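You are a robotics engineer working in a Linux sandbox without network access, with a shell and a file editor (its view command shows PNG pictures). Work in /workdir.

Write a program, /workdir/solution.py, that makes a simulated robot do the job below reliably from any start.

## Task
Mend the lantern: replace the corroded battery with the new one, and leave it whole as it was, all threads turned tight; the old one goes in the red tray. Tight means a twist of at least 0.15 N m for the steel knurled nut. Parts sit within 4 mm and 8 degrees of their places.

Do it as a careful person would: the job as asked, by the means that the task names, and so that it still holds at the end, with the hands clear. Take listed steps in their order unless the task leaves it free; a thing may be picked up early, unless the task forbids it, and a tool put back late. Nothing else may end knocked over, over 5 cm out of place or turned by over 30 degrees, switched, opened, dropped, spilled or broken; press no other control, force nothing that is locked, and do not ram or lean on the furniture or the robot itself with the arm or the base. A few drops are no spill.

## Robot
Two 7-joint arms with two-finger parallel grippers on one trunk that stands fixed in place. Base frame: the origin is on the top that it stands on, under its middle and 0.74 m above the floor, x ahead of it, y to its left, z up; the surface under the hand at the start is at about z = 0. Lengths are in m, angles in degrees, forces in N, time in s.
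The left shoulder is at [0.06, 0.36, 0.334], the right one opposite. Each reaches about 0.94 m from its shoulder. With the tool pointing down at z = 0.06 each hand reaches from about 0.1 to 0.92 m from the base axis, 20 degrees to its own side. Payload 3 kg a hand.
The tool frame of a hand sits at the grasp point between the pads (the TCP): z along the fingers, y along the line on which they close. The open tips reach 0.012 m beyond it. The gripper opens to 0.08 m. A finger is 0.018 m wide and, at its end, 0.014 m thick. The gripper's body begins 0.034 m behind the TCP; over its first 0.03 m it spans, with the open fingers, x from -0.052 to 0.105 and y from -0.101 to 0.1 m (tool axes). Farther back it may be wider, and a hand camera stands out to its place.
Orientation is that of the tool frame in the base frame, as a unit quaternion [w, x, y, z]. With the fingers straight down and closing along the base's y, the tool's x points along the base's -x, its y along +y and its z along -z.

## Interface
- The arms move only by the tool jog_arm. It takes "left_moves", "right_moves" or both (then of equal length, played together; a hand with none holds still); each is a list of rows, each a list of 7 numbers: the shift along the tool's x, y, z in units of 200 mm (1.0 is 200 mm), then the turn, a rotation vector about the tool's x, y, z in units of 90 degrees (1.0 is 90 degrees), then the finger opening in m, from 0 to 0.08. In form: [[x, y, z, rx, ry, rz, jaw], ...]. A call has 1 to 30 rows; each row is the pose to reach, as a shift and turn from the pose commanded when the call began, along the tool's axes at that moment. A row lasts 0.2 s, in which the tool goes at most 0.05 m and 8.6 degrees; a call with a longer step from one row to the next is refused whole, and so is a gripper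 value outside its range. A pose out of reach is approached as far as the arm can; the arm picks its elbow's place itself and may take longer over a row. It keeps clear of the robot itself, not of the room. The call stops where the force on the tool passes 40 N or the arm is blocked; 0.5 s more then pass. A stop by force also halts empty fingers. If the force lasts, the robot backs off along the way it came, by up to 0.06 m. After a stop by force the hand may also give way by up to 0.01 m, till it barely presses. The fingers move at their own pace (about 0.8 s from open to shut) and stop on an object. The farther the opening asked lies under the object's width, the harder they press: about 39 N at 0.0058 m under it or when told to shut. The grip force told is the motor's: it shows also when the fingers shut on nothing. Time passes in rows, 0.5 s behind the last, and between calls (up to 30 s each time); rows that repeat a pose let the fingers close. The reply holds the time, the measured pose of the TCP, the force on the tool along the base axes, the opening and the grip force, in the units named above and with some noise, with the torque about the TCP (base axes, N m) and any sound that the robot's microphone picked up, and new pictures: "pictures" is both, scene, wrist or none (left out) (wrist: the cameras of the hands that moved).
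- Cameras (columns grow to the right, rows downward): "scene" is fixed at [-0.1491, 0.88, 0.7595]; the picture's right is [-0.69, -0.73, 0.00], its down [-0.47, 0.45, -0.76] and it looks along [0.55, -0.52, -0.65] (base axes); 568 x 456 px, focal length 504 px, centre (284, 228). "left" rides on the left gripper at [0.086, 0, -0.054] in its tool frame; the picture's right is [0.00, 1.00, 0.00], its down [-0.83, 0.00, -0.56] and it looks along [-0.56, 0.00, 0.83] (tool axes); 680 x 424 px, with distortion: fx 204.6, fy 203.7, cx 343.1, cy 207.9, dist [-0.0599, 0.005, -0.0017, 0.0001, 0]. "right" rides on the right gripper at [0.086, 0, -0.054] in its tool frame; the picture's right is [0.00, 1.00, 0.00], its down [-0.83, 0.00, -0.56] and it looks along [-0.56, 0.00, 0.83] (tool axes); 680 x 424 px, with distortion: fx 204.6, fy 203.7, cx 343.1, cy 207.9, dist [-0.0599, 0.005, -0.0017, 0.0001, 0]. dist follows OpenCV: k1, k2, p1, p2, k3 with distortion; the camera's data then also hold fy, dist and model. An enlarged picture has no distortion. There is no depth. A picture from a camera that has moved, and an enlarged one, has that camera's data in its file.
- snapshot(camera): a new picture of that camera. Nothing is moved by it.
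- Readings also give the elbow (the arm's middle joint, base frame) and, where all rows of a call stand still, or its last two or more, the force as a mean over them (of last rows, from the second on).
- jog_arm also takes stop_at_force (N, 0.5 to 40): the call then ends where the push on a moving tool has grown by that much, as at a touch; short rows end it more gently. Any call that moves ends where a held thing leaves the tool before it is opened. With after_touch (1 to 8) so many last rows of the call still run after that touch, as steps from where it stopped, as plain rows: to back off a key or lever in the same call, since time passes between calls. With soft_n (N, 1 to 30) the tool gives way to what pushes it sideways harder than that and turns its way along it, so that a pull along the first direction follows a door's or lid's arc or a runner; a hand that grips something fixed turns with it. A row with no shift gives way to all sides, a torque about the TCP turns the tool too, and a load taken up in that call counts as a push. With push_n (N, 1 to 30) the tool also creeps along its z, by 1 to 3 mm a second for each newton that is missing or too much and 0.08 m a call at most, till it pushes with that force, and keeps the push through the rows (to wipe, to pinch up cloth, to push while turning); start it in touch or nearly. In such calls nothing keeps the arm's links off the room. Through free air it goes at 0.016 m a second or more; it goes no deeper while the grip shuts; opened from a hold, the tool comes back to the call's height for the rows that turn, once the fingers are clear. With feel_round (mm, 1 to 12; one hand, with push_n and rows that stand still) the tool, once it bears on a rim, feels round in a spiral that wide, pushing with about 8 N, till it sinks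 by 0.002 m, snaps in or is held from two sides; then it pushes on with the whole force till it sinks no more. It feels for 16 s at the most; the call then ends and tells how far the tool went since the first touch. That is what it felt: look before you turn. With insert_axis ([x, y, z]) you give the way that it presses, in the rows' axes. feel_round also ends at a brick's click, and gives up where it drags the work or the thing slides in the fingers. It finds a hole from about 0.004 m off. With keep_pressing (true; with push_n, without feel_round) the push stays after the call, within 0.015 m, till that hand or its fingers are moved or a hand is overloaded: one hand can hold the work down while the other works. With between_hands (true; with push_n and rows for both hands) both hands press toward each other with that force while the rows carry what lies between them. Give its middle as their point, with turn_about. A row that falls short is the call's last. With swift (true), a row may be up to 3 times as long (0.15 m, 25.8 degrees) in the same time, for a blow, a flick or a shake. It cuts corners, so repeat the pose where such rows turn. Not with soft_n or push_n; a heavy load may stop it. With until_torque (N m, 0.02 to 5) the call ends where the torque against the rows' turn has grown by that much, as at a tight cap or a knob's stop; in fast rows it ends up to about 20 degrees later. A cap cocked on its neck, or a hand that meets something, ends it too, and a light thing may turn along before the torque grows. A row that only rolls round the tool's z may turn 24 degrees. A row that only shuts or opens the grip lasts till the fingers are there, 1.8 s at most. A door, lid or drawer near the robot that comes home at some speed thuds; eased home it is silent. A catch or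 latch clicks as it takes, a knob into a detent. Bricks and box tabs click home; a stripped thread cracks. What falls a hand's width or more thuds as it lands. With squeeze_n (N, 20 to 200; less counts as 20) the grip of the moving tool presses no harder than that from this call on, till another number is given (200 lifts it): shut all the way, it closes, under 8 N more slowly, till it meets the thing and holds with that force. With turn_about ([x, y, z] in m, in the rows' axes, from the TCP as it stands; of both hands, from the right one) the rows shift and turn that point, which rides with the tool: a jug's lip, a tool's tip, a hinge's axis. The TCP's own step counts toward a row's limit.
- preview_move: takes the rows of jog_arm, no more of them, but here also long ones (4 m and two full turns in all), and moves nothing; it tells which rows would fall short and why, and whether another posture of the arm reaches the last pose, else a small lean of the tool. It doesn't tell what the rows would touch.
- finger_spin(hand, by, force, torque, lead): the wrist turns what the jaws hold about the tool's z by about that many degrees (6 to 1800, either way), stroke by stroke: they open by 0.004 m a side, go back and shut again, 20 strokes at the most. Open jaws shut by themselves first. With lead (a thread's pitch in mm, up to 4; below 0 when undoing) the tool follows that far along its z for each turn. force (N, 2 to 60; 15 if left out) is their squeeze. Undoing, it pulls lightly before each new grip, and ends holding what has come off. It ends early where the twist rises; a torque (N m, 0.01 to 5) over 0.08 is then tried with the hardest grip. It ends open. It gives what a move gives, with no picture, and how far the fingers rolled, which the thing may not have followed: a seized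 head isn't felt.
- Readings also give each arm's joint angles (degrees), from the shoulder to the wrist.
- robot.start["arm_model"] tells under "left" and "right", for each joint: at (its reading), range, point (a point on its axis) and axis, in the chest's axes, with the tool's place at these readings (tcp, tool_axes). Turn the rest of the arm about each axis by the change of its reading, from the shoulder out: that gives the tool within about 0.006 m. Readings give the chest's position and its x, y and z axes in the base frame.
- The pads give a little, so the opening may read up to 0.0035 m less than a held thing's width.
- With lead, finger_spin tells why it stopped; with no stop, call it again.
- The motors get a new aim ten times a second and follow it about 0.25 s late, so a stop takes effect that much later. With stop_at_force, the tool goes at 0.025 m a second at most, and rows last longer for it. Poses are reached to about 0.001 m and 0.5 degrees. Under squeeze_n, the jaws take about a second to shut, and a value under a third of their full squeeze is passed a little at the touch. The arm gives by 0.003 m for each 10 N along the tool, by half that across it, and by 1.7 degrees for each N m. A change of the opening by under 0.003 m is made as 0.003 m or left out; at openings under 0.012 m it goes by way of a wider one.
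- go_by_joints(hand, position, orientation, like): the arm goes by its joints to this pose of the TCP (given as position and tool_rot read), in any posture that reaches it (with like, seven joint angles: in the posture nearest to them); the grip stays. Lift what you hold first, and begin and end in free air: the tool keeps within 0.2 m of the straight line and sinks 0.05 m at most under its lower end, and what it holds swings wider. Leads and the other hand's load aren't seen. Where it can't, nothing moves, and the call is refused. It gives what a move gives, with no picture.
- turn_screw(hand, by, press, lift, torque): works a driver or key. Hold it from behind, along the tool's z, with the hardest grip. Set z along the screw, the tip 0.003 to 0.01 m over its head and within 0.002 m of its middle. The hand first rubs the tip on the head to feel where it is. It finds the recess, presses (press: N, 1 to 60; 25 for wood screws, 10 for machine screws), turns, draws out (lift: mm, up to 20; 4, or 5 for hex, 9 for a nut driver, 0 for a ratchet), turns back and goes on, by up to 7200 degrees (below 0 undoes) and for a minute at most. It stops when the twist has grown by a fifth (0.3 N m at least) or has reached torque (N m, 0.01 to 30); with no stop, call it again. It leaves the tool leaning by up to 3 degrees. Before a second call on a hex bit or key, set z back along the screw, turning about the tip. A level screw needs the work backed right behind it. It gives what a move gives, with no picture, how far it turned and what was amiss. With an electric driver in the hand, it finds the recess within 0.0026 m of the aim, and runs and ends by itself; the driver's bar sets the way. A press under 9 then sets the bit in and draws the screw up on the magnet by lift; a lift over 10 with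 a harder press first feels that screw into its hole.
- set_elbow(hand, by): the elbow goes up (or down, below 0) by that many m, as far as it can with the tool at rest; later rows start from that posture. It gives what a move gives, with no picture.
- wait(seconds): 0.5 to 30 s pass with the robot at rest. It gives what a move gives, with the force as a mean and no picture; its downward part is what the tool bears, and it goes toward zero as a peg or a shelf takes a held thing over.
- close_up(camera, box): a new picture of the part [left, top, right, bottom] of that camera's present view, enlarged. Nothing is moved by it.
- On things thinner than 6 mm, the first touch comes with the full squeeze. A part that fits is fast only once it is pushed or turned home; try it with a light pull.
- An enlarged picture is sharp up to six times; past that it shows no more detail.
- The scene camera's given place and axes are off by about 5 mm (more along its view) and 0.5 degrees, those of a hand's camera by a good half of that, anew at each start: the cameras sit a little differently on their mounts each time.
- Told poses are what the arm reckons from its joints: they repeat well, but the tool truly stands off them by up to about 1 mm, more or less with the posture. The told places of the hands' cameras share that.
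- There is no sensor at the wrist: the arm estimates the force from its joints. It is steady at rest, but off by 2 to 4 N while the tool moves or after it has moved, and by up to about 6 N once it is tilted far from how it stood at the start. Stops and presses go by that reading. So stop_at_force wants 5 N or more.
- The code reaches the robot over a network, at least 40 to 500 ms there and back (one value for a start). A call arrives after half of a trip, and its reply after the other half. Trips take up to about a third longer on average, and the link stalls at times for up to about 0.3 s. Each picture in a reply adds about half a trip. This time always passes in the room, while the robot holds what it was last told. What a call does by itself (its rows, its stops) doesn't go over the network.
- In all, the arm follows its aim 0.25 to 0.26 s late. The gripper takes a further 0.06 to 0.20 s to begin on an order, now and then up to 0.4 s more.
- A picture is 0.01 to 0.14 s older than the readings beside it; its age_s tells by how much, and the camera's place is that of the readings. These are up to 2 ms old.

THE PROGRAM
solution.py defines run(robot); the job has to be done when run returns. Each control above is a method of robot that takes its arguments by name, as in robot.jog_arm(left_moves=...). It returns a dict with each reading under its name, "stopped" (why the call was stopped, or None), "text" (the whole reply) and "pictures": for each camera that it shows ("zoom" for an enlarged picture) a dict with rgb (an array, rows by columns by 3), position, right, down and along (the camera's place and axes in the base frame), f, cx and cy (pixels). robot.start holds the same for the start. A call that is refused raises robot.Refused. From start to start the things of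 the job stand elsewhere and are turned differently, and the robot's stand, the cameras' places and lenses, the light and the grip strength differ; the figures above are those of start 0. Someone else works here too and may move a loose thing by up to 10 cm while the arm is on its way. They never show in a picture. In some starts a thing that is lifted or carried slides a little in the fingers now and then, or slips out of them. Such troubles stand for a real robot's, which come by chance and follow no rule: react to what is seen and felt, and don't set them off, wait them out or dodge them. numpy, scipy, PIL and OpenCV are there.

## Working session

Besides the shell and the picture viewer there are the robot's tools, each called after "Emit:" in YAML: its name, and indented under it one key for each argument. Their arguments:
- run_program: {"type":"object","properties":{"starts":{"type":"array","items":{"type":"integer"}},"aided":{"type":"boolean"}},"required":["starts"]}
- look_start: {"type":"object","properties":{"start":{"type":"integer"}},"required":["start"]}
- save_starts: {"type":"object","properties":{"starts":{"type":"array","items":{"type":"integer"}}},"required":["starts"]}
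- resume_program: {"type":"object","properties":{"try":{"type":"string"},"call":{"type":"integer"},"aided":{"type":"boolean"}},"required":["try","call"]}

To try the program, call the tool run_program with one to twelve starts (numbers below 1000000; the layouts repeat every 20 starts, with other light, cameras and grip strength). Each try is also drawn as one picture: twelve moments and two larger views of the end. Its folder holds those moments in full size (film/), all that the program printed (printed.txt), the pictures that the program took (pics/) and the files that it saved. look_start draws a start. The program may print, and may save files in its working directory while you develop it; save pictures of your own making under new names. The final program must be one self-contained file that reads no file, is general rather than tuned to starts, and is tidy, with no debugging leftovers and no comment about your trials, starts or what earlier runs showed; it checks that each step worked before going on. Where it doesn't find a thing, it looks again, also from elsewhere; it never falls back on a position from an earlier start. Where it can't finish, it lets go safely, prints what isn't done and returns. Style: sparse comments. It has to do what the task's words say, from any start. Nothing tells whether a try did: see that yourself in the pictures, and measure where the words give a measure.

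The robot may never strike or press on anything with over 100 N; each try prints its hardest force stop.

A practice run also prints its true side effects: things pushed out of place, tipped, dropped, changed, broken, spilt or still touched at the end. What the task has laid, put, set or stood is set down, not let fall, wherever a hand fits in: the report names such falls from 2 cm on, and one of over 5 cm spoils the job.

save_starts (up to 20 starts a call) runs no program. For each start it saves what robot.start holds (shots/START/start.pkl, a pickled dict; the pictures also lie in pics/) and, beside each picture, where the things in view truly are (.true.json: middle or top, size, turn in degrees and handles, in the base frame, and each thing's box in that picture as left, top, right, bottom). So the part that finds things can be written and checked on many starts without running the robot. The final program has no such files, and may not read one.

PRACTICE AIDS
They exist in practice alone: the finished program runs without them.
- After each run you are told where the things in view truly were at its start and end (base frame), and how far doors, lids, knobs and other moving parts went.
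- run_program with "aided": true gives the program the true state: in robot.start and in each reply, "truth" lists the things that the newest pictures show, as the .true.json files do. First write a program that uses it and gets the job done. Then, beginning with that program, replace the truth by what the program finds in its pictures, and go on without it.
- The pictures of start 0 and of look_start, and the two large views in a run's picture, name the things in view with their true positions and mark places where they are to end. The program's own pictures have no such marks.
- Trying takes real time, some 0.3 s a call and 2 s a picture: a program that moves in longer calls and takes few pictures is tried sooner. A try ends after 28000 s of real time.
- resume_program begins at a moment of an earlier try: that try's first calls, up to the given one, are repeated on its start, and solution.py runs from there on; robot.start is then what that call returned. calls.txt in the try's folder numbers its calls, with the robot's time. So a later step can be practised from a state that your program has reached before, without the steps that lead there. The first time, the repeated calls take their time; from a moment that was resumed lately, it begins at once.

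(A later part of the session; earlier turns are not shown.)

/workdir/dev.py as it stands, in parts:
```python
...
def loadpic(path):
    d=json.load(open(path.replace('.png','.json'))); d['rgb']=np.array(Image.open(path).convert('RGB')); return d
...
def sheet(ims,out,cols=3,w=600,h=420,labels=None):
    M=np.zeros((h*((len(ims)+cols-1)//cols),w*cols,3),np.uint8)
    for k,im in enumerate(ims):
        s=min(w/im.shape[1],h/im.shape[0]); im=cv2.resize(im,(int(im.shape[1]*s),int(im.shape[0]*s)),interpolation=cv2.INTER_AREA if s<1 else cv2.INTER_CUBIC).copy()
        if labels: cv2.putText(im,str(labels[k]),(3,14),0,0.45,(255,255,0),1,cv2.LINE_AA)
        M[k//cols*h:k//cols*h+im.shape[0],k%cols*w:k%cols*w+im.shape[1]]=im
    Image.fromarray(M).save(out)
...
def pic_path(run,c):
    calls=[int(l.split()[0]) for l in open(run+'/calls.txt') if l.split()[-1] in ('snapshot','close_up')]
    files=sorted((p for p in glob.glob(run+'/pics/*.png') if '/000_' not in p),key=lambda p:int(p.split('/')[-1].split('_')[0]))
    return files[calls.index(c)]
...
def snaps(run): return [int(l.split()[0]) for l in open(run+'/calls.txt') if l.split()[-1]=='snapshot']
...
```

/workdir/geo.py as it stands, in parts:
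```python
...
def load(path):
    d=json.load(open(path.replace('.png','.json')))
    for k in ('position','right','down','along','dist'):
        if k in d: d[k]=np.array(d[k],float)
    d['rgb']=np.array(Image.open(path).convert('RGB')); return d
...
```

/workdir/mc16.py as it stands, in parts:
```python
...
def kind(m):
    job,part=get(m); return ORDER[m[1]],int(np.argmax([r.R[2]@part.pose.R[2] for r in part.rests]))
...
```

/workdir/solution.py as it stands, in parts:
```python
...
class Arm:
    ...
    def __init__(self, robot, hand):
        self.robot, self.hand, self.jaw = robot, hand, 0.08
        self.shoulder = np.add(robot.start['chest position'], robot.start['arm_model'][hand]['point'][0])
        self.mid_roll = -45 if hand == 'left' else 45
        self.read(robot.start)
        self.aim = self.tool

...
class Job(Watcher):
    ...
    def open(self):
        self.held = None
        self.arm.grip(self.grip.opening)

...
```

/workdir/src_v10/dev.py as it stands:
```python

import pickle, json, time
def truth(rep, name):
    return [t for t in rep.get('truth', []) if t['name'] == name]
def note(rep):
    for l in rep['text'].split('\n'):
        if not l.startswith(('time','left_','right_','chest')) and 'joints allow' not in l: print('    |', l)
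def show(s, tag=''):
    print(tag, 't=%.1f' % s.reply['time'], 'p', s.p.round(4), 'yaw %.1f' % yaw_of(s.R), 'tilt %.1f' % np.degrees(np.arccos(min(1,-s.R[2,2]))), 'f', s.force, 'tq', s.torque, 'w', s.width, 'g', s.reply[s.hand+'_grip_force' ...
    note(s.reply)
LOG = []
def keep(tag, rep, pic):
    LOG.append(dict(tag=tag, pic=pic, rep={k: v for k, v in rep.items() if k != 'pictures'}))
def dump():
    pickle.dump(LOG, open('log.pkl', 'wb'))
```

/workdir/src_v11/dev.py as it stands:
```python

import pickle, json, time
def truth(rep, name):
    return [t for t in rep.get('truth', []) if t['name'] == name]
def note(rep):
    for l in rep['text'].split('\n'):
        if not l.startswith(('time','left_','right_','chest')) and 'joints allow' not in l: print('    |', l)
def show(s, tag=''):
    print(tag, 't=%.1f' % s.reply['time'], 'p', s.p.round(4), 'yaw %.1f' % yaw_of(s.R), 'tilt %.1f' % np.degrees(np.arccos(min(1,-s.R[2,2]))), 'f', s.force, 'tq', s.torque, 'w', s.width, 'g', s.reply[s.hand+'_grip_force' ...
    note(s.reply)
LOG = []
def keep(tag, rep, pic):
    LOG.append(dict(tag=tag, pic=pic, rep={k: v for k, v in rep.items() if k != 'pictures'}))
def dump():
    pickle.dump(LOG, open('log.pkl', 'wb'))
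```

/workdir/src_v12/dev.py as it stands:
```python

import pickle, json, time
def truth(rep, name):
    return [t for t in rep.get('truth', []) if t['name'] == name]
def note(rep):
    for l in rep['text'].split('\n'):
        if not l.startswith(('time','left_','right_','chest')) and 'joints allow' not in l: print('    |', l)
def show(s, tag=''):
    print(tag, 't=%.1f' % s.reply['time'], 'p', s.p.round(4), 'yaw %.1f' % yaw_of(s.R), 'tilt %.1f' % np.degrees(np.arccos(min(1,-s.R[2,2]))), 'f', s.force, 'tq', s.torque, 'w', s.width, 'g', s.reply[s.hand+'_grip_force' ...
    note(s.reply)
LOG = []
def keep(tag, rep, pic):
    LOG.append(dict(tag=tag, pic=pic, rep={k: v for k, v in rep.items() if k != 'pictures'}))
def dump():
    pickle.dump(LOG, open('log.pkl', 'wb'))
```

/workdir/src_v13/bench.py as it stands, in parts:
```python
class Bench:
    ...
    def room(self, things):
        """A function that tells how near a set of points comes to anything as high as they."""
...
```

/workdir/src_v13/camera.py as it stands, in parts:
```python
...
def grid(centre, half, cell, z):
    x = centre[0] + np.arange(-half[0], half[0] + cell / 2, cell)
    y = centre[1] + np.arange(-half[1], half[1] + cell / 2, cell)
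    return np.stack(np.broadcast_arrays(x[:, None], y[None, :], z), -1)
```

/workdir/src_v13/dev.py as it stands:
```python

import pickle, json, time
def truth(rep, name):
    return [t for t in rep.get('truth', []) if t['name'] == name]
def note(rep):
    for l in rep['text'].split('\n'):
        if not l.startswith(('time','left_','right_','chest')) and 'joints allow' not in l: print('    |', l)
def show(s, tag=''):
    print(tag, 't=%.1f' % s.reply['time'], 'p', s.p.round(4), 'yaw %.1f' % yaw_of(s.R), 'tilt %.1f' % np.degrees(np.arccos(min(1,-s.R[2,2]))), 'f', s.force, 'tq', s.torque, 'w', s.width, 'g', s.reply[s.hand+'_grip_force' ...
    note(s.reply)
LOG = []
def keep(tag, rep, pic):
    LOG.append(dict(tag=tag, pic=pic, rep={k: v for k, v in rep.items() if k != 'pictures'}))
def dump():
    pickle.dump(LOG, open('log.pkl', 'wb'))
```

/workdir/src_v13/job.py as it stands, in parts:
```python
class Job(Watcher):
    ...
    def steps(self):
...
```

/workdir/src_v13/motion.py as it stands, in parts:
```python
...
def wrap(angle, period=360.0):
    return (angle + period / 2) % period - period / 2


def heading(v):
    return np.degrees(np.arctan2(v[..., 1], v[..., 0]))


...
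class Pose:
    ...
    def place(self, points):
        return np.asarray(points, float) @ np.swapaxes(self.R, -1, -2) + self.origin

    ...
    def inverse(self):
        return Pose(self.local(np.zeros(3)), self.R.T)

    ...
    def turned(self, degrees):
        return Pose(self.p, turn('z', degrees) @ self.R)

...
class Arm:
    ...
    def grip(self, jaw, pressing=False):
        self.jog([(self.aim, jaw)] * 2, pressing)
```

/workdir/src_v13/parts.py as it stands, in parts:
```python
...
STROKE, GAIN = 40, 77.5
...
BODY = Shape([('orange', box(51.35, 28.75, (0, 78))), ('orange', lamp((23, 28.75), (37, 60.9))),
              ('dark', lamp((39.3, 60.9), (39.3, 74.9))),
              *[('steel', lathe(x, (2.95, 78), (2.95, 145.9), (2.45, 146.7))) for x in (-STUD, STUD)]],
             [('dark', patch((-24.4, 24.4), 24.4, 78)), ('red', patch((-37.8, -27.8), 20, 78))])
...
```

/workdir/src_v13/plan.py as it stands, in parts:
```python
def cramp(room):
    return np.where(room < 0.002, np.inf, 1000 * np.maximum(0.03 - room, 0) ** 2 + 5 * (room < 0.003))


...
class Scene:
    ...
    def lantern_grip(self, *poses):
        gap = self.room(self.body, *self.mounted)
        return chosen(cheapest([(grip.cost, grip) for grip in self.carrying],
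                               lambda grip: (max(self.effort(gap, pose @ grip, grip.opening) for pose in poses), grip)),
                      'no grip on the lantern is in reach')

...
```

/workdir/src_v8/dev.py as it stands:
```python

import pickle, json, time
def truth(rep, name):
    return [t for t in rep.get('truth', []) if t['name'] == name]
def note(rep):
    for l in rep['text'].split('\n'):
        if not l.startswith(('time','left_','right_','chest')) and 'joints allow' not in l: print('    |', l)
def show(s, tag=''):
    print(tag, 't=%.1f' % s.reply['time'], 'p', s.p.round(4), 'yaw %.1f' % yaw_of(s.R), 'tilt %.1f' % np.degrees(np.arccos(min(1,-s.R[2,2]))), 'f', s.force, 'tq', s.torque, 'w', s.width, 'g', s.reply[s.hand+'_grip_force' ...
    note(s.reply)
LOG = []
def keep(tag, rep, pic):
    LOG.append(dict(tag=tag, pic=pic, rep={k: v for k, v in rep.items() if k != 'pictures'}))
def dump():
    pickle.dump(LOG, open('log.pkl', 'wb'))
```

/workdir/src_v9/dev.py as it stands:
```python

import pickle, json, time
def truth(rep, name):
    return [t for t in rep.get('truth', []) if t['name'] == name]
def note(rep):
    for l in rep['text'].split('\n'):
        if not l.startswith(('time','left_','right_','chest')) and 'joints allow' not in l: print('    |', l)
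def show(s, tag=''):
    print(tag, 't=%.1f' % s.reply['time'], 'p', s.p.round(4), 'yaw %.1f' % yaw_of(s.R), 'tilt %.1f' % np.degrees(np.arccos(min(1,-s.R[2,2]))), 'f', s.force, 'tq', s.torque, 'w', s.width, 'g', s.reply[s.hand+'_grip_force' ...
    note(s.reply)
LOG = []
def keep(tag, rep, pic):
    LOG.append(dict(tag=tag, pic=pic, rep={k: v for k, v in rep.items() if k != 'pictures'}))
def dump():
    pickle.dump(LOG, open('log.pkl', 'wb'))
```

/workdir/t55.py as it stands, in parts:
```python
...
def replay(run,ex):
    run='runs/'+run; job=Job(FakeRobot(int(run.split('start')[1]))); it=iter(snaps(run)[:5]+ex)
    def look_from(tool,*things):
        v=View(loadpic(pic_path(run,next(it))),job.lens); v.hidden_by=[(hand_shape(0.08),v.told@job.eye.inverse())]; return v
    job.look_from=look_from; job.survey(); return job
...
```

View /workdir/v/f338.png

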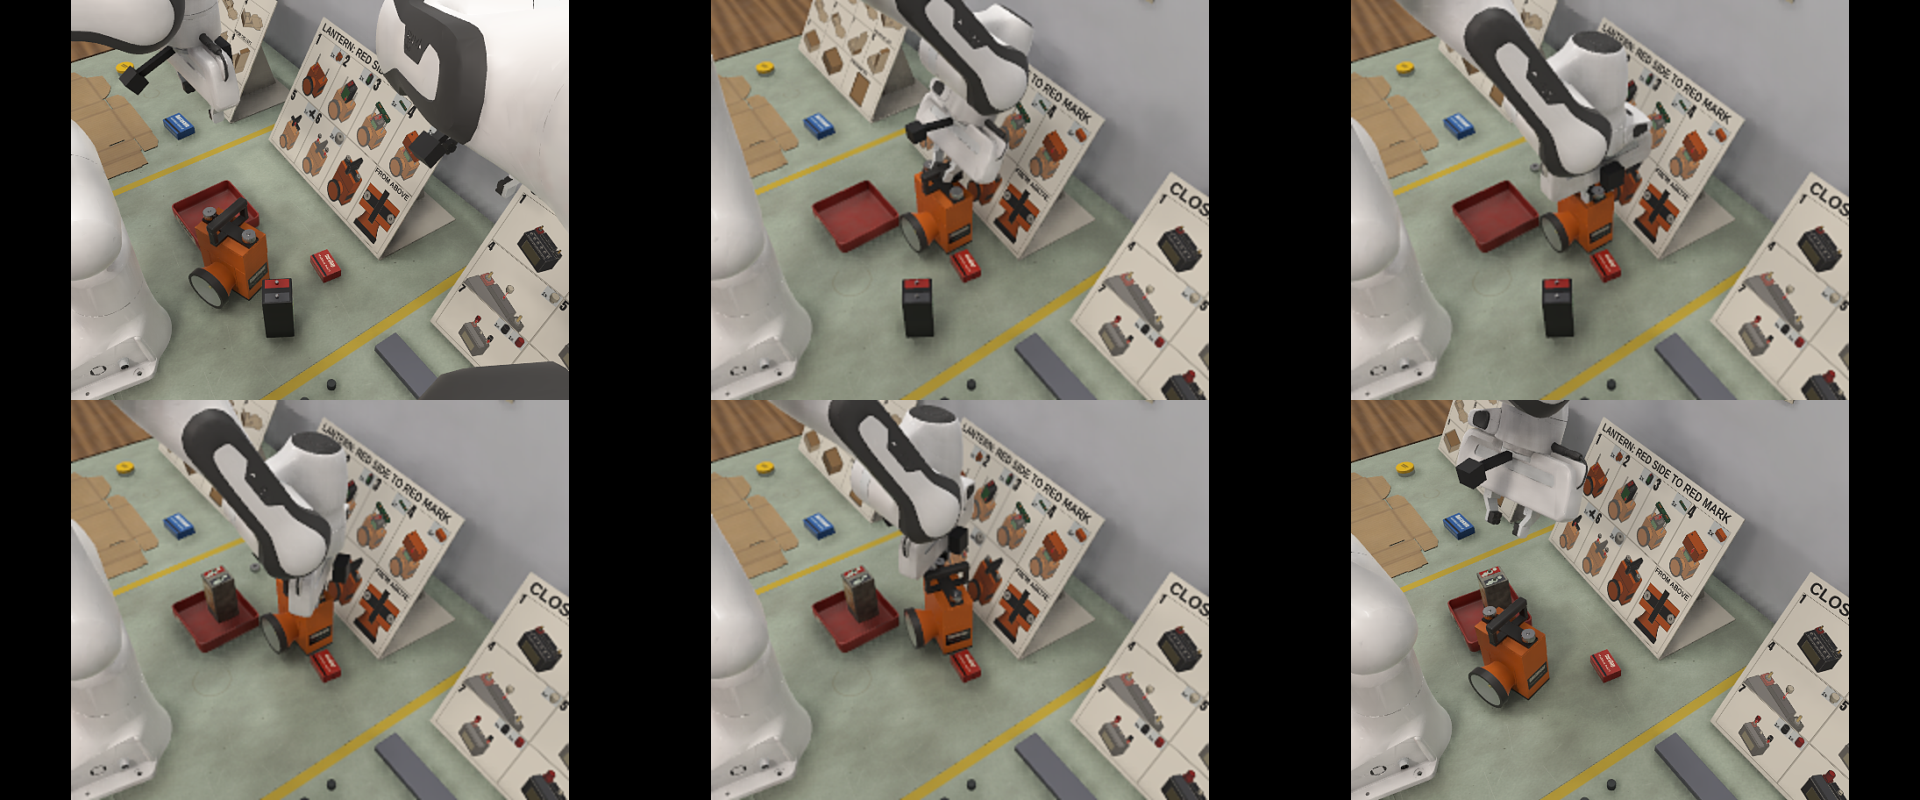

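```bash
cd /workdir && cat > t60.py <<'E'
from dev import *
from t55 import replay
self=replay(sys.argv[1],[]); hold=self.lantern_grip(self.body.pose); loose=self.new
gap, start = self.room(self.body, *self.mounted), self.body.pose
tools = [(hold, hold.opening)]+[(part.seat @ part.grip, part.grip.opening) for part in (self.old, self.handle)]
tools += [(nut.seat @ nut.grip.turned(side * STROKE), nut.grip.opening) for nut in self.nuts for side in (-1, 1)]
places = grid(start.p + [0.08, 0, 0], (0.14, 0.2), 0.01, 0.0).reshape(-1, 3)
spots, c0 = self.spots(gap, places, start.yaw + np.arange(-60, 61, 10), self.whole.cloud, tools)
beside = np.linalg.norm((spots.place(BODY.cloud) - loose.middle)[..., :2], axis=-1).min(-1)
c1 = np.linalg.norm(spots.p - start.p, axis=1) + 0.0005 * np.abs(wrap(heading(spots.R[..., 0]) - start.yaw))+50 * np.maximum(0.12 - beside, 0) ** 2
G=np.array([gap(spots.turned(d).place(BODY.cloud)) for d in (0,-15,-30,-45)]).T
c2=(30*np.maximum(0.01-G[:,1:],0)).sum(1); R=[]
def W(a,b): return np.array([gap((t@hold.inverse()).place(self.whole.cloud)) for t in self.arm.steps([a@hold,b@hold],0.015)])
for k in (c0+c1+c2).argsort()[:900]:
    w=W(start,spots[k]).clip(0.003); c3=np.mean(cramp(w))+cramp(2*w.min())+3*(w.min()==0.003)
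    R.append((c0[k]+c1[k]+c2[k]+c3,k,c3,w.min()))
for t,k,c3,w in sorted(R)[:14]: print('%.2f'%t,(spots.p[k,:2]*1000).round(),round(spots[k].yaw),np.round([c0[k],c1[k],c2[k],c3],2),'gaps',(G[k]*1000).round(),'out',round(w*1000),'back',round(1000*W(spots[k].turned(-28),start).min()))
E
python3 t60.py 060_start338; for r in 043_start258 047_start278 036_start198 041_start218 042_start238; do grep -m1 calibrate runs/$r/trace.txt 2>/dev/null| cut -c1-70; grep fit_lantern runs/$r/trace.txt 2>/dev/null | tail -2 | head -1 | cut -c1-70; done
```

```text
1.75 [428. 382.] -91 [0.46 0.17 0.52 0.59] gaps [12. -2.  8.  8.] out 8 back -2
1.94 [428. 382.] -81 [0.7  0.17 0.45 0.63] gaps [ 8. 12. -2.  8.] out 8 back 2
2.10 [418. 382.] -81 [0.7  0.16 0.6  0.64] gaps [ 8. 12. -2.  2.] out 8 back 2
2.10 [408. 382.] -71 [0.7  0.14 0.6  0.65] gaps [ 8. 11.  2. -2.] out 8 back 4
2.15 [408. 382.] -81 [0.65 0.15 0.75 0.61] gaps [ 8. 12. -2. -2.] out 8 back 2
2.17 [408. 382.] -61 [0.7  0.15 0.42 0.9 ] gaps [ 8.  8. 11. -2.] out 4 back 8
2.19 [418. 382.] -91 [0.46 0.16 0.97 0.59] gaps [12. -2. -2.  2.] out 8 back -2
2.28 [398. 382.] -81 [0.7  0.14 0.8  0.65] gaps [ 8.  8. -2. -2.] out 8 back 2
2.37 [408. 382.] -91 [0.51 0.15 1.12 0.58] gaps [11. -2. -2. -2.] out 8 back -2
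2.46 [388. 382.] -81 [0.7  0.13 0.97 0.65] gaps [ 8.  2. -2. -2.] out 8 back 2
2.69 [378. 382.] -81 [0.7  0.13 0.97 0.89] gaps [ 8.  2. -2. -2.] out 4 back 2
4.89 [388. 182.] -51 [0.34 0.39 0.05 4.11] gaps [15.  8. 12. 11.] out 3 back -2
5.00 [458. 192.] -41 [0.51 0.27 0.05 4.18] gaps [11. 12. 12.  8.] out 3 back -2
5.04 [428. 182.] -71 [0.42 0.33 0.12 4.17] gaps [13. 15.  8.  8.] out 3 back -2
    fit OTHER calibrate [0.4274 0.3831 0.    ] yaw -81.2 tilt 0.0 move
    fit LIDDED fit_lantern [ 0.3487  0.3784 -0.    ] yaw -92.3 tilt 0.
    fit OTHER calibrate [0.4271 0.3816 0.    ] yaw -81.1 tilt 0.0 move
    fit LIDDED fit_lantern [ 0.3464  0.3685 -0.    ] yaw -90.5 tilt 0.
    fit OTHER calibrate [0.4273 0.3832 0.    ] yaw -90.8 tilt 0.0 move
    fit LIDDED fit_lantern [ 0.4315  0.3924 -0.    ] yaw -119.9 tilt 0
    fit OTHER calibrate [0.4299 0.3826 0.    ] yaw -91.5 tilt 0.0 move
    fit LIDDED fit_lantern [ 0.3464  0.379  -0.    ] yaw -96.1 tilt 0.
    fit OTHER calibrate [0.4289 0.3819 0.    ] yaw -91.2 tilt 0.0 move
    fit LIDDED fit_lantern [ 0.3513  0.3708 -0.    ] yaw -90.7 tilt 0.
```

```bash
cd /workdir && cmp solution.py solution_v13.py && cmp solution.py runs/060_start343/solution.py && echo same; cat runs/059_start*/printed.txt runs/060_start*/printed.txt | wc -c; cat > t61.py <<'E'
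from dev import *
ims=[];labels=[]
for d in sorted(glob.glob('runs/059_start*')+glob.glob('runs/060_start*')):
    calls=[l.split() for l in open(d+'/calls.txt')]; kind={int(c[0]):c[3] for c in calls}; t={int(c[0]):float(c[1]) for c in calls}
    S=snaps(d); J={c:json.load(open(pic_path(d,c).replace('.png','.json'))) for c in S}
    high=[abs(J[c]['position'][2]-0.384)<0.004 for c in S]
    for i,c in enumerate(S):
        if i>5 and high[i] and not high[i-1]:
            n=0
            while i+n<len(S) and high[i+n]: n+=1
            p=S[i-1]
            print(d[-3:],'search at call',c,'t',t[c],'views',n,'| last picture',p,kind[p],np.round(J[p]['position'],2),'moves between',c-p-1)
            ims.append(loadpic(pic_path(d,S[i+n-2]))['rgb']); labels.append(f'{d[-3:]} #{c} moves {c-p-1}')
sheet(ims,'v/rec.png',5,370,232,labels)
E
python3 t61.py
```

```text
same
0Traceback (most recent call last):
    fh = fp.fileno()
         ^^^^^^^^^
AttributeError: '_idat' object has no attribute 'fileno'

During handling of the above exception, another exception occurred:

Traceback (most recent call last):
  File "/workdir/t61.py", line 14, in <module>
    sheet(ims,'v/rec.png',5,370,232,labels)
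    ~~~~~^^^^^^^^^^^^^^^^^^^^^^^^^^^^^^^^^^
  File "/workdir/dev.py", line 25, in sheet
    Image.fromarray(M).save(out)
    ~~~~~~~~~~~~~~~~~~~~~~~^^^^^
ValueError: cannot write empty image
```

View /workdir/v/rec.png

```text
The path /workdir/v/rec.png does not exist. Please provide a valid path.
```

```bash
cd /workdir && sed -i "s/-0.384)<0.004/-J[S[2]]['position'][2])<0.005/; s/'t',t\[c\],//; s/p,kind\[p\],/p,pic_path(d,p)[-8:-4],/" t61.py && python3 t61.py
```

```text
Traceback (most recent call last):
AttributeError: '_idat' object has no attribute 'fileno'

During handling of the above exception, another exception occurred:

Traceback (most recent call last):
  File "/workdir/t61.py", line 14, in <module>
    sheet(ims,'v/rec.png',5,370,232,labels)
    ~~~~~^^^^^^^^^^^^^^^^^^^^^^^^^^^^^^^^^^
  File "/workdir/dev.py", line 25, in sheet
    Image.fromarray(M).save(out)
    ~~~~~~~~~~~~~~~~~~~~~~~^^^^^
ValueError: cannot write empty image
```

View /workdir/v/rec.png

```text
The path /workdir/v/rec.png does not exist. Please provide a valid path.
```

```bash
cd /workdir && grep -n "def snaps" -A3 dev.py | cut -c1-250; grep -n "def pic_path" -A8 dev.py | cut -c1-250; python3 - <<'E'
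from dev import *
d='runs/059_start330'; S=snaps(d); print(len(S))
print([round(json.load(open(pic_path(d,c).replace('.png','.json')))['position'][2]*100) for c in S])
E
for r in runs/051_start*; do echo -n "$(basename $r | cut -c10-) $(wc -l < $r/calls.txt):$(grep -c '^!!' $r/trace.txt)  "; done
```

```text
91:def snaps(run): return [int(l.split()[0]) for l in open(run+'/calls.txt') if l.split()[-1]=='snapshot']
92-def replay_survey(run):
93-    run='runs/'+run; job=Job(FakeRobot(int(run.split('start')[1])))
94-    calls=snaps(run)[:3]; it=iter(calls)
83:def pic_path(run,c):
84-    calls=[int(l.split()[0]) for l in open(run+'/calls.txt') if l.split()[-1] in ('snapshot','close_up')]
85-    files=sorted((p for p in glob.glob(run+'/pics/*.png') if '/000_' not in p),key=lambda p:int(p.split('/')[-1].split('_')[0]))
86-    return files[calls.index(c)]
87-def tilt(p): return np.degrees(np.arccos(np.clip(p.R[2,2],-1,1)))
88-class FakeRobot:
89-    class Refused(Exception): pass
90-    def __init__(s,k): s.start=pickle.load(open(f'/workdir/shots/{k%20}/start.pkl','rb'))
91-def snaps(run): return [int(l.split()[0]) for l in open(run+'/calls.txt') if l.split()[-1]=='snapshot']
12
[41, 42, 38, 38, 38, 25, 21, 21, 22, 17, 17, 16]
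300 454:0  301 475:0  302 511:1  303 524:1  304 508:1  305 589:3  306 470:0  307 478:0  308 558:4  309 495:1  310 509:0  311 477:0  
```

```bash
cd /workdir && sed -i "s/S=snaps(d);/S=[c for c in kind if kind[c] in ('snapshot','close_up')];/" t61.py && python3 t61.py 2>&1 | tail -30
```

```text
324 search at call 231 views 3 | last picture 228 zoom [0.47 0.47 0.22] moves between 2
324 search at call 315 views 6 | last picture 309 zoom [0.35 0.11 0.13] moves between 5
324 search at call 342 views 3 | last picture 339 zoom [0.31 0.13 0.12] moves between 2
325 search at call 231 views 3 | last picture 228 zoom [0.35 0.5  0.25] moves between 2
325 search at call 286 views 6 | last picture 278 zoom [0.39 0.13 0.15] moves between 7
325 search at call 313 views 3 | last picture 310 zoom [0.41 0.66 0.17] moves between 2
326 search at call 230 views 3 | last picture 228 zoom [0.27 0.74 0.22] moves between 1
327 search at call 230 views 3 | last picture 228 zoom [0.51 0.19 0.21] moves between 1
328 search at call 231 views 3 | last picture 228 zoom [0.45 0.52 0.23] moves between 2
329 search at call 230 views 3 | last picture 228 zoom [0.45 0.2  0.23] moves between 1
330 search at call 230 views 3 | last picture 228 zoom [0.36 0.56 0.22] moves between 1
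331 search at call 224 views 3 | last picture 222 zoom [0.49 0.66 0.22] moves between 1
331 search at call 272 views 6 | last picture 267 zoom [0.44 0.16 0.15] moves between 4
331 search at call 299 views 3 | last picture 296 zoom [0.3  0.18 0.16] moves between 2
332 search at call 230 views 3 | last picture 228 zoom [0.3  0.26 0.2 ] moves between 1
333 search at call 230 views 3 | last picture 228 zoom [0.35 0.69 0.23] moves between 1
334 search at call 231 views 3 | last picture 228 zoom [0.34 0.52 0.23] moves between 2
336 search at call 230 views 3 | last picture 228 zoom [0.34 0.22 0.22] moves between 1
337 search at call 230 views 3 | last picture 228 zoom [0.31 0.84 0.15] moves between 1
337 search at call 400 views 6 | last picture 392 zoom [0.42 0.7  0.13] moves between 7
338 search at call 230 views 3 | last picture 228 zoom [0.38 0.58 0.21] moves between 1
339 search at call 230 views 3 | last picture 228 zoom [0.45 0.58 0.22] moves between 1
340 search at call 230 views 3 | last picture 228 zoom [0.31 0.22 0.22] moves between 1
341 search at call 231 views 3 | last picture 228 zoom [0.4  0.53 0.21] moves between 2
341 search at call 248 views 6 | last picture 242 zoom [0.34 0.62 0.15] moves between 5
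342 search at call 231 views 3 | last picture 229 zoom [0.45 0.71 0.22] moves between 1
343 search at call 230 views 3 | last picture 228 zoom [0.32 0.62 0.21] moves between 1
```

View /workdir/v/rec.png

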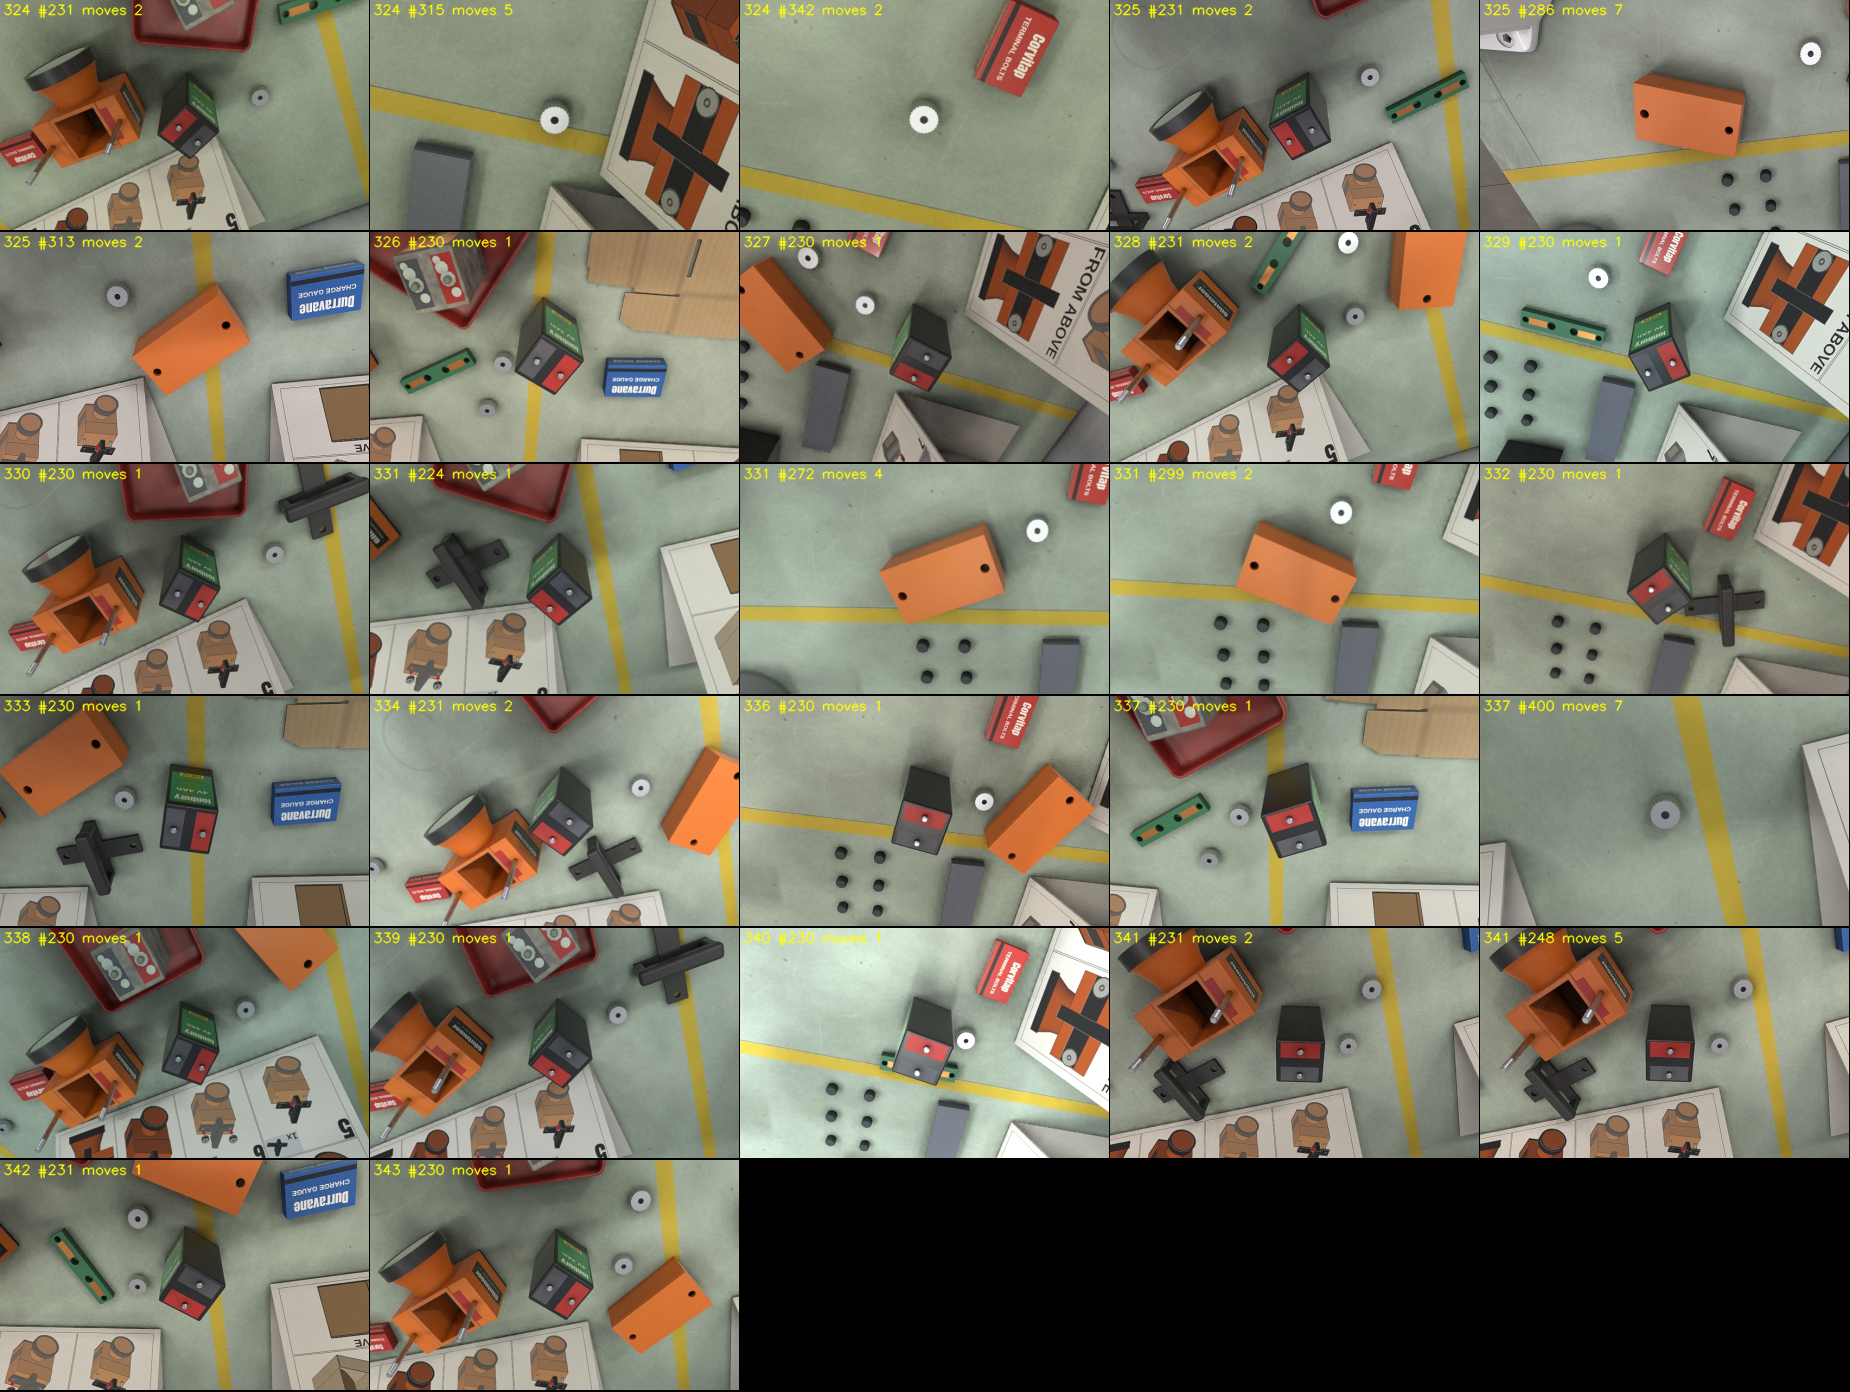

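```bash
cd /workdir && python3 pv.py v/pre.png 3 0.8 059_start324 309 059_start325 278 059_start331 267 060_start337 392 060_start341 242 >/dev/null; python3 - <<'E'
from dev import *
for d,a,b in (('059_start324',303,315),('059_start325',272,286),('059_start331',261,272),('060_start337',386,400),('060_start341',236,248)):
    print(d,[(l.split()[1],l.split()[-1][:3]) for l in open('runs/'+d+'/calls.txt')][a:b])
for d in ('059_start330','060_start340','059_start333'):
    d='runs/'+d; s=''
    for l in open(d+'/calls.txt'):
        c,k=int(l.split()[0]),l.split()[-1]
        s+='.' if k=='jog_arm' else 'G' if k.startswith('go') else 'o'
    print(d,s[225:])
E
```

```text
059_start324 [('702.2', 'jog'), ('703.6', 'jog'), ('703.8', 'clo'), ('708.4', 'jog'), ('712.0', 'jog'), ('712.1', 'clo'), ('713.2', 'jog'), ('714.5', 'jog'), ('716.0', 'jog'), ('722.8', 'jog'), ('725.3', 'jog'), ('725.6', 'clo')]
059_start325 [('678.0', 'jog'), ('679.6', 'jog'), ('679.9', 'clo'), ('684.9', 'jog'), ('687.9', 'jog'), ('688.2', 'clo'), ('689.4', 'jog'), ('692.5', 'jog'), ('694.5', 'jog'), ('695.5', 'jog'), ('697.0', 'jog'), ('698.9', 'jog'), ('701.5', 'jog'), ('701.9', 'clo')]
059_start331 [('586.6', 'jog'), ('587.8', 'jog'), ('587.8', 'clo'), ('592.0', 'jog'), ('595.6', 'jog'), ('595.7', 'clo'), ('596.6', 'jog'), ('597.8', 'jog'), ('599.4', 'jog'), ('601.8', 'jog'), ('601.8', 'clo')]
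060_start337 [('803.3', 'jog'), ('804.7', 'jog'), ('804.8', 'clo'), ('808.8', 'jog'), ('814.2', 'jog'), ('814.3', 'clo'), ('815.2', 'jog'), ('818.2', 'jog'), ('819.5', 'jog'), ('820.3', 'jog'), ('821.5', 'jog'), ('823.1', 'jog'), ('826.8', 'jog'), ('826.9', 'clo')]
060_start341 [('571.1', 'jog'), ('571.3', 'clo'), ('572.5', 'jog'), ('575.6', 'jog'), ('577.1', 'jog'), ('577.3', 'clo'), ('579.2', 'jog'), ('580.1', 'jog'), ('581.5', 'jog'), ('583.2', 'jog'), ('587.9', 'jog'), ('588.2', 'clo')]
runs/059_start330 ..o.o.o.o...o...o...o.......o..o...o...o.....o..o...o...o......o..o...o...o.....o..o...o...o...o.....................................................o..o..o..o..o..o..o..o..o...o.o.o.o.o.o.o.o.o.....o.o.o.o.o.o.o.....o..o...o...o...o.....o..o..o..o..o..o..o..o..o...o.o.o.o.o.o.o.o.o.....o.o.o.o.....o..o........o.
runs/060_start340 ..o.o.o.o..o...o...o.......o..o...o...o.....o..o...o...o......o..o...o...o.....o..o...o...o...o..........................o..o..o..o..o..o..o..o..o...o.o.o.o.o.o.o.o.o.....o.o.o.o.....o..o...o...o.....o..o..o..o..o..o..o..o..o...o.o.o.o.o.o.o.o.o.....o.o.o.o.....o..o........o.
runs/059_start333 ..o.o.o.o..o...o...o.......o..o...o...o.....o..o...o...o......o..o...o...o.....o..o...o...o.....o..o..o..o..o..o..o..o..o...o.o.o.o.o.o.o.o.o.....o.o.o.o.o.....o..o...o...o.....o..o..o..o..o..o..o..o..o...o.o.o.o.o.o.o.o.o.....o.o.o.o.o.....o..o........o.
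```

View /workdir/v/pre.png

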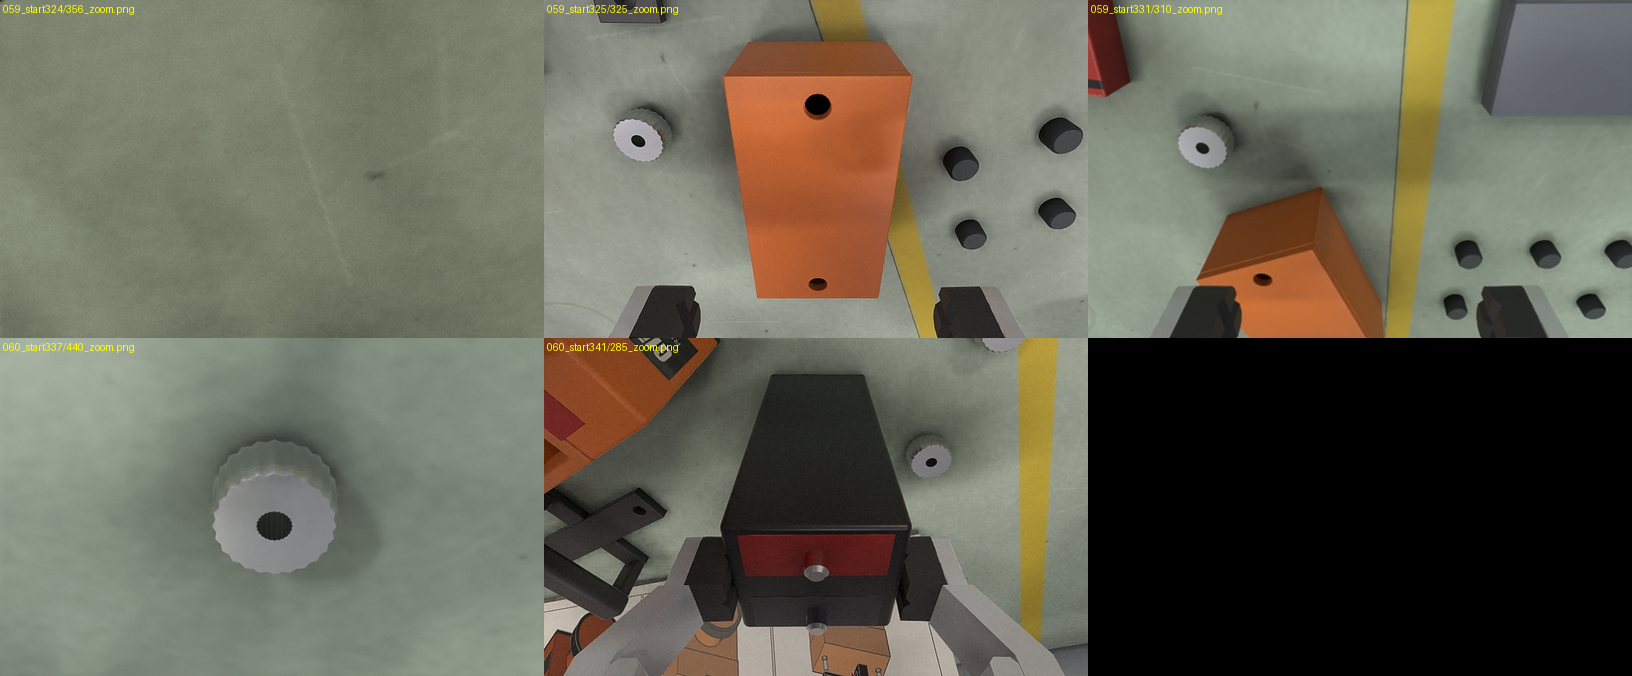

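```bash
cd /workdir && cmp solution.py solution_v13.py && echo identical && wc -l solution.py && python3 -m py_compile solution.py && echo compiles; echo '--- file/truth use'; grep -nE 'open\(|pickle|\.load\(|imread|imwrite|truth|\.save\(' solution.py; echo '--- comments'; grep -nE '#' solution.py | head -60; echo '--- prints'; grep -n 'print(' solution.py; echo '--- imports'; grep -nE '^(import|from) ' solution.py; ls
```

```text
identical
1751 solution.py
compiles
--- file/truth use
1346:            self.open()
1370:    def open(self):
1375:        self.open()
1455:        self.open()
1471:            self.open()
1538:        self.open()
1627:            self.open()
--- comments
816:        self.height[:2] = self.LEVEL  # the bench ends behind the shoulder
1080:        for drag in () if aside else (-15, -30, -45):  # tightening the nuts turns the lantern that way
1441:        ease = 0.85 if nut.slack < -240 else 1.0  # weak fingers slip on the knurl under the full push
--- prints
1750:        print(f'Stopped: {trouble}. Not done:', '; '.join(step[0] for step in steps))
--- imports
1:from contextlib import suppress
2:from functools import cached_property, lru_cache, partial
3:from itertools import count, product
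4:from operator import itemgetter
6:import cv2
7:import numpy as np
8:from scipy import ndimage
9:from scipy.spatial import ConvexHull
10:from scipy.spatial.transform import Rotation
B10.pkl
B13.pkl
M14.pkl
M15.pkl
M16.pkl
M17.pkl
R5.pkl
R58.pkl
R5b.pkl
R7.pkl
S.pkl
S317.pkl
S5.pkl
W5.pkl
__pycache__
a.out
b.out
ba.out
ba.py
ba_src
build.sh
dev.py
e1.py
e10.py
e2.py
e3.py
e4.py
e5.py
e6.py
e7.py
e8.py
e9.py
ed.py
geo.py
ik.py
kin.py
lost.py
mc.py
mc10.py
mc11.py
mc12.py
mc13.py
mc14.py
mc15.py
mc16.py
mc18.py
mc2.py
mc3.py
mc4.py
mc5.py
mc6.py
mc7.py
mc8.py
mc9.py
mk13.py
mk14.py
mont.py
new.pkl
new2.pkl
pics
pv.py
reach.py
runs
shots
solution.py
solution_v12.py
solution_v13.py
src
src_v0
src_v1
src_v10
src_v11
src_v12
src_v13
src_v2
src_v3
src_v4
src_v5
src_v6
src_v7
src_v8
src_v9
start0
story.sh
t1.py
t10.py
t11.py
t12.py
t13.py
t14.py
t15.py
t16.py
t17.py
t18.py
t19.py
t2.py
t20.py
t21.py
t22.py
t23.py
t24.py
t25.py
t26.py
t27.py
t28.py
t29.py
t3.out
t3.py
t30.py
t31.py
t32.py
t33.py
t34.py
t35.py
t36.py
t37.py
t38.py
t39.py
t4.py
t40.py
t41.py
t42.py
t43.py
t44.py
t45.py
t46.py
t47.py
t48.py
t49.py
t5.py
t50.py
t51.py
t52.py
t53.py
t54.py
t55.py
t57.py
t58.py
t59.py
t6.py
t60.py
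t61.py
t7.py
t8.py
t9.py
tab.py
tb.sh
tn.sh
tq.py
tq2.py
tq3.py
tum.py
tv.sh
v
```

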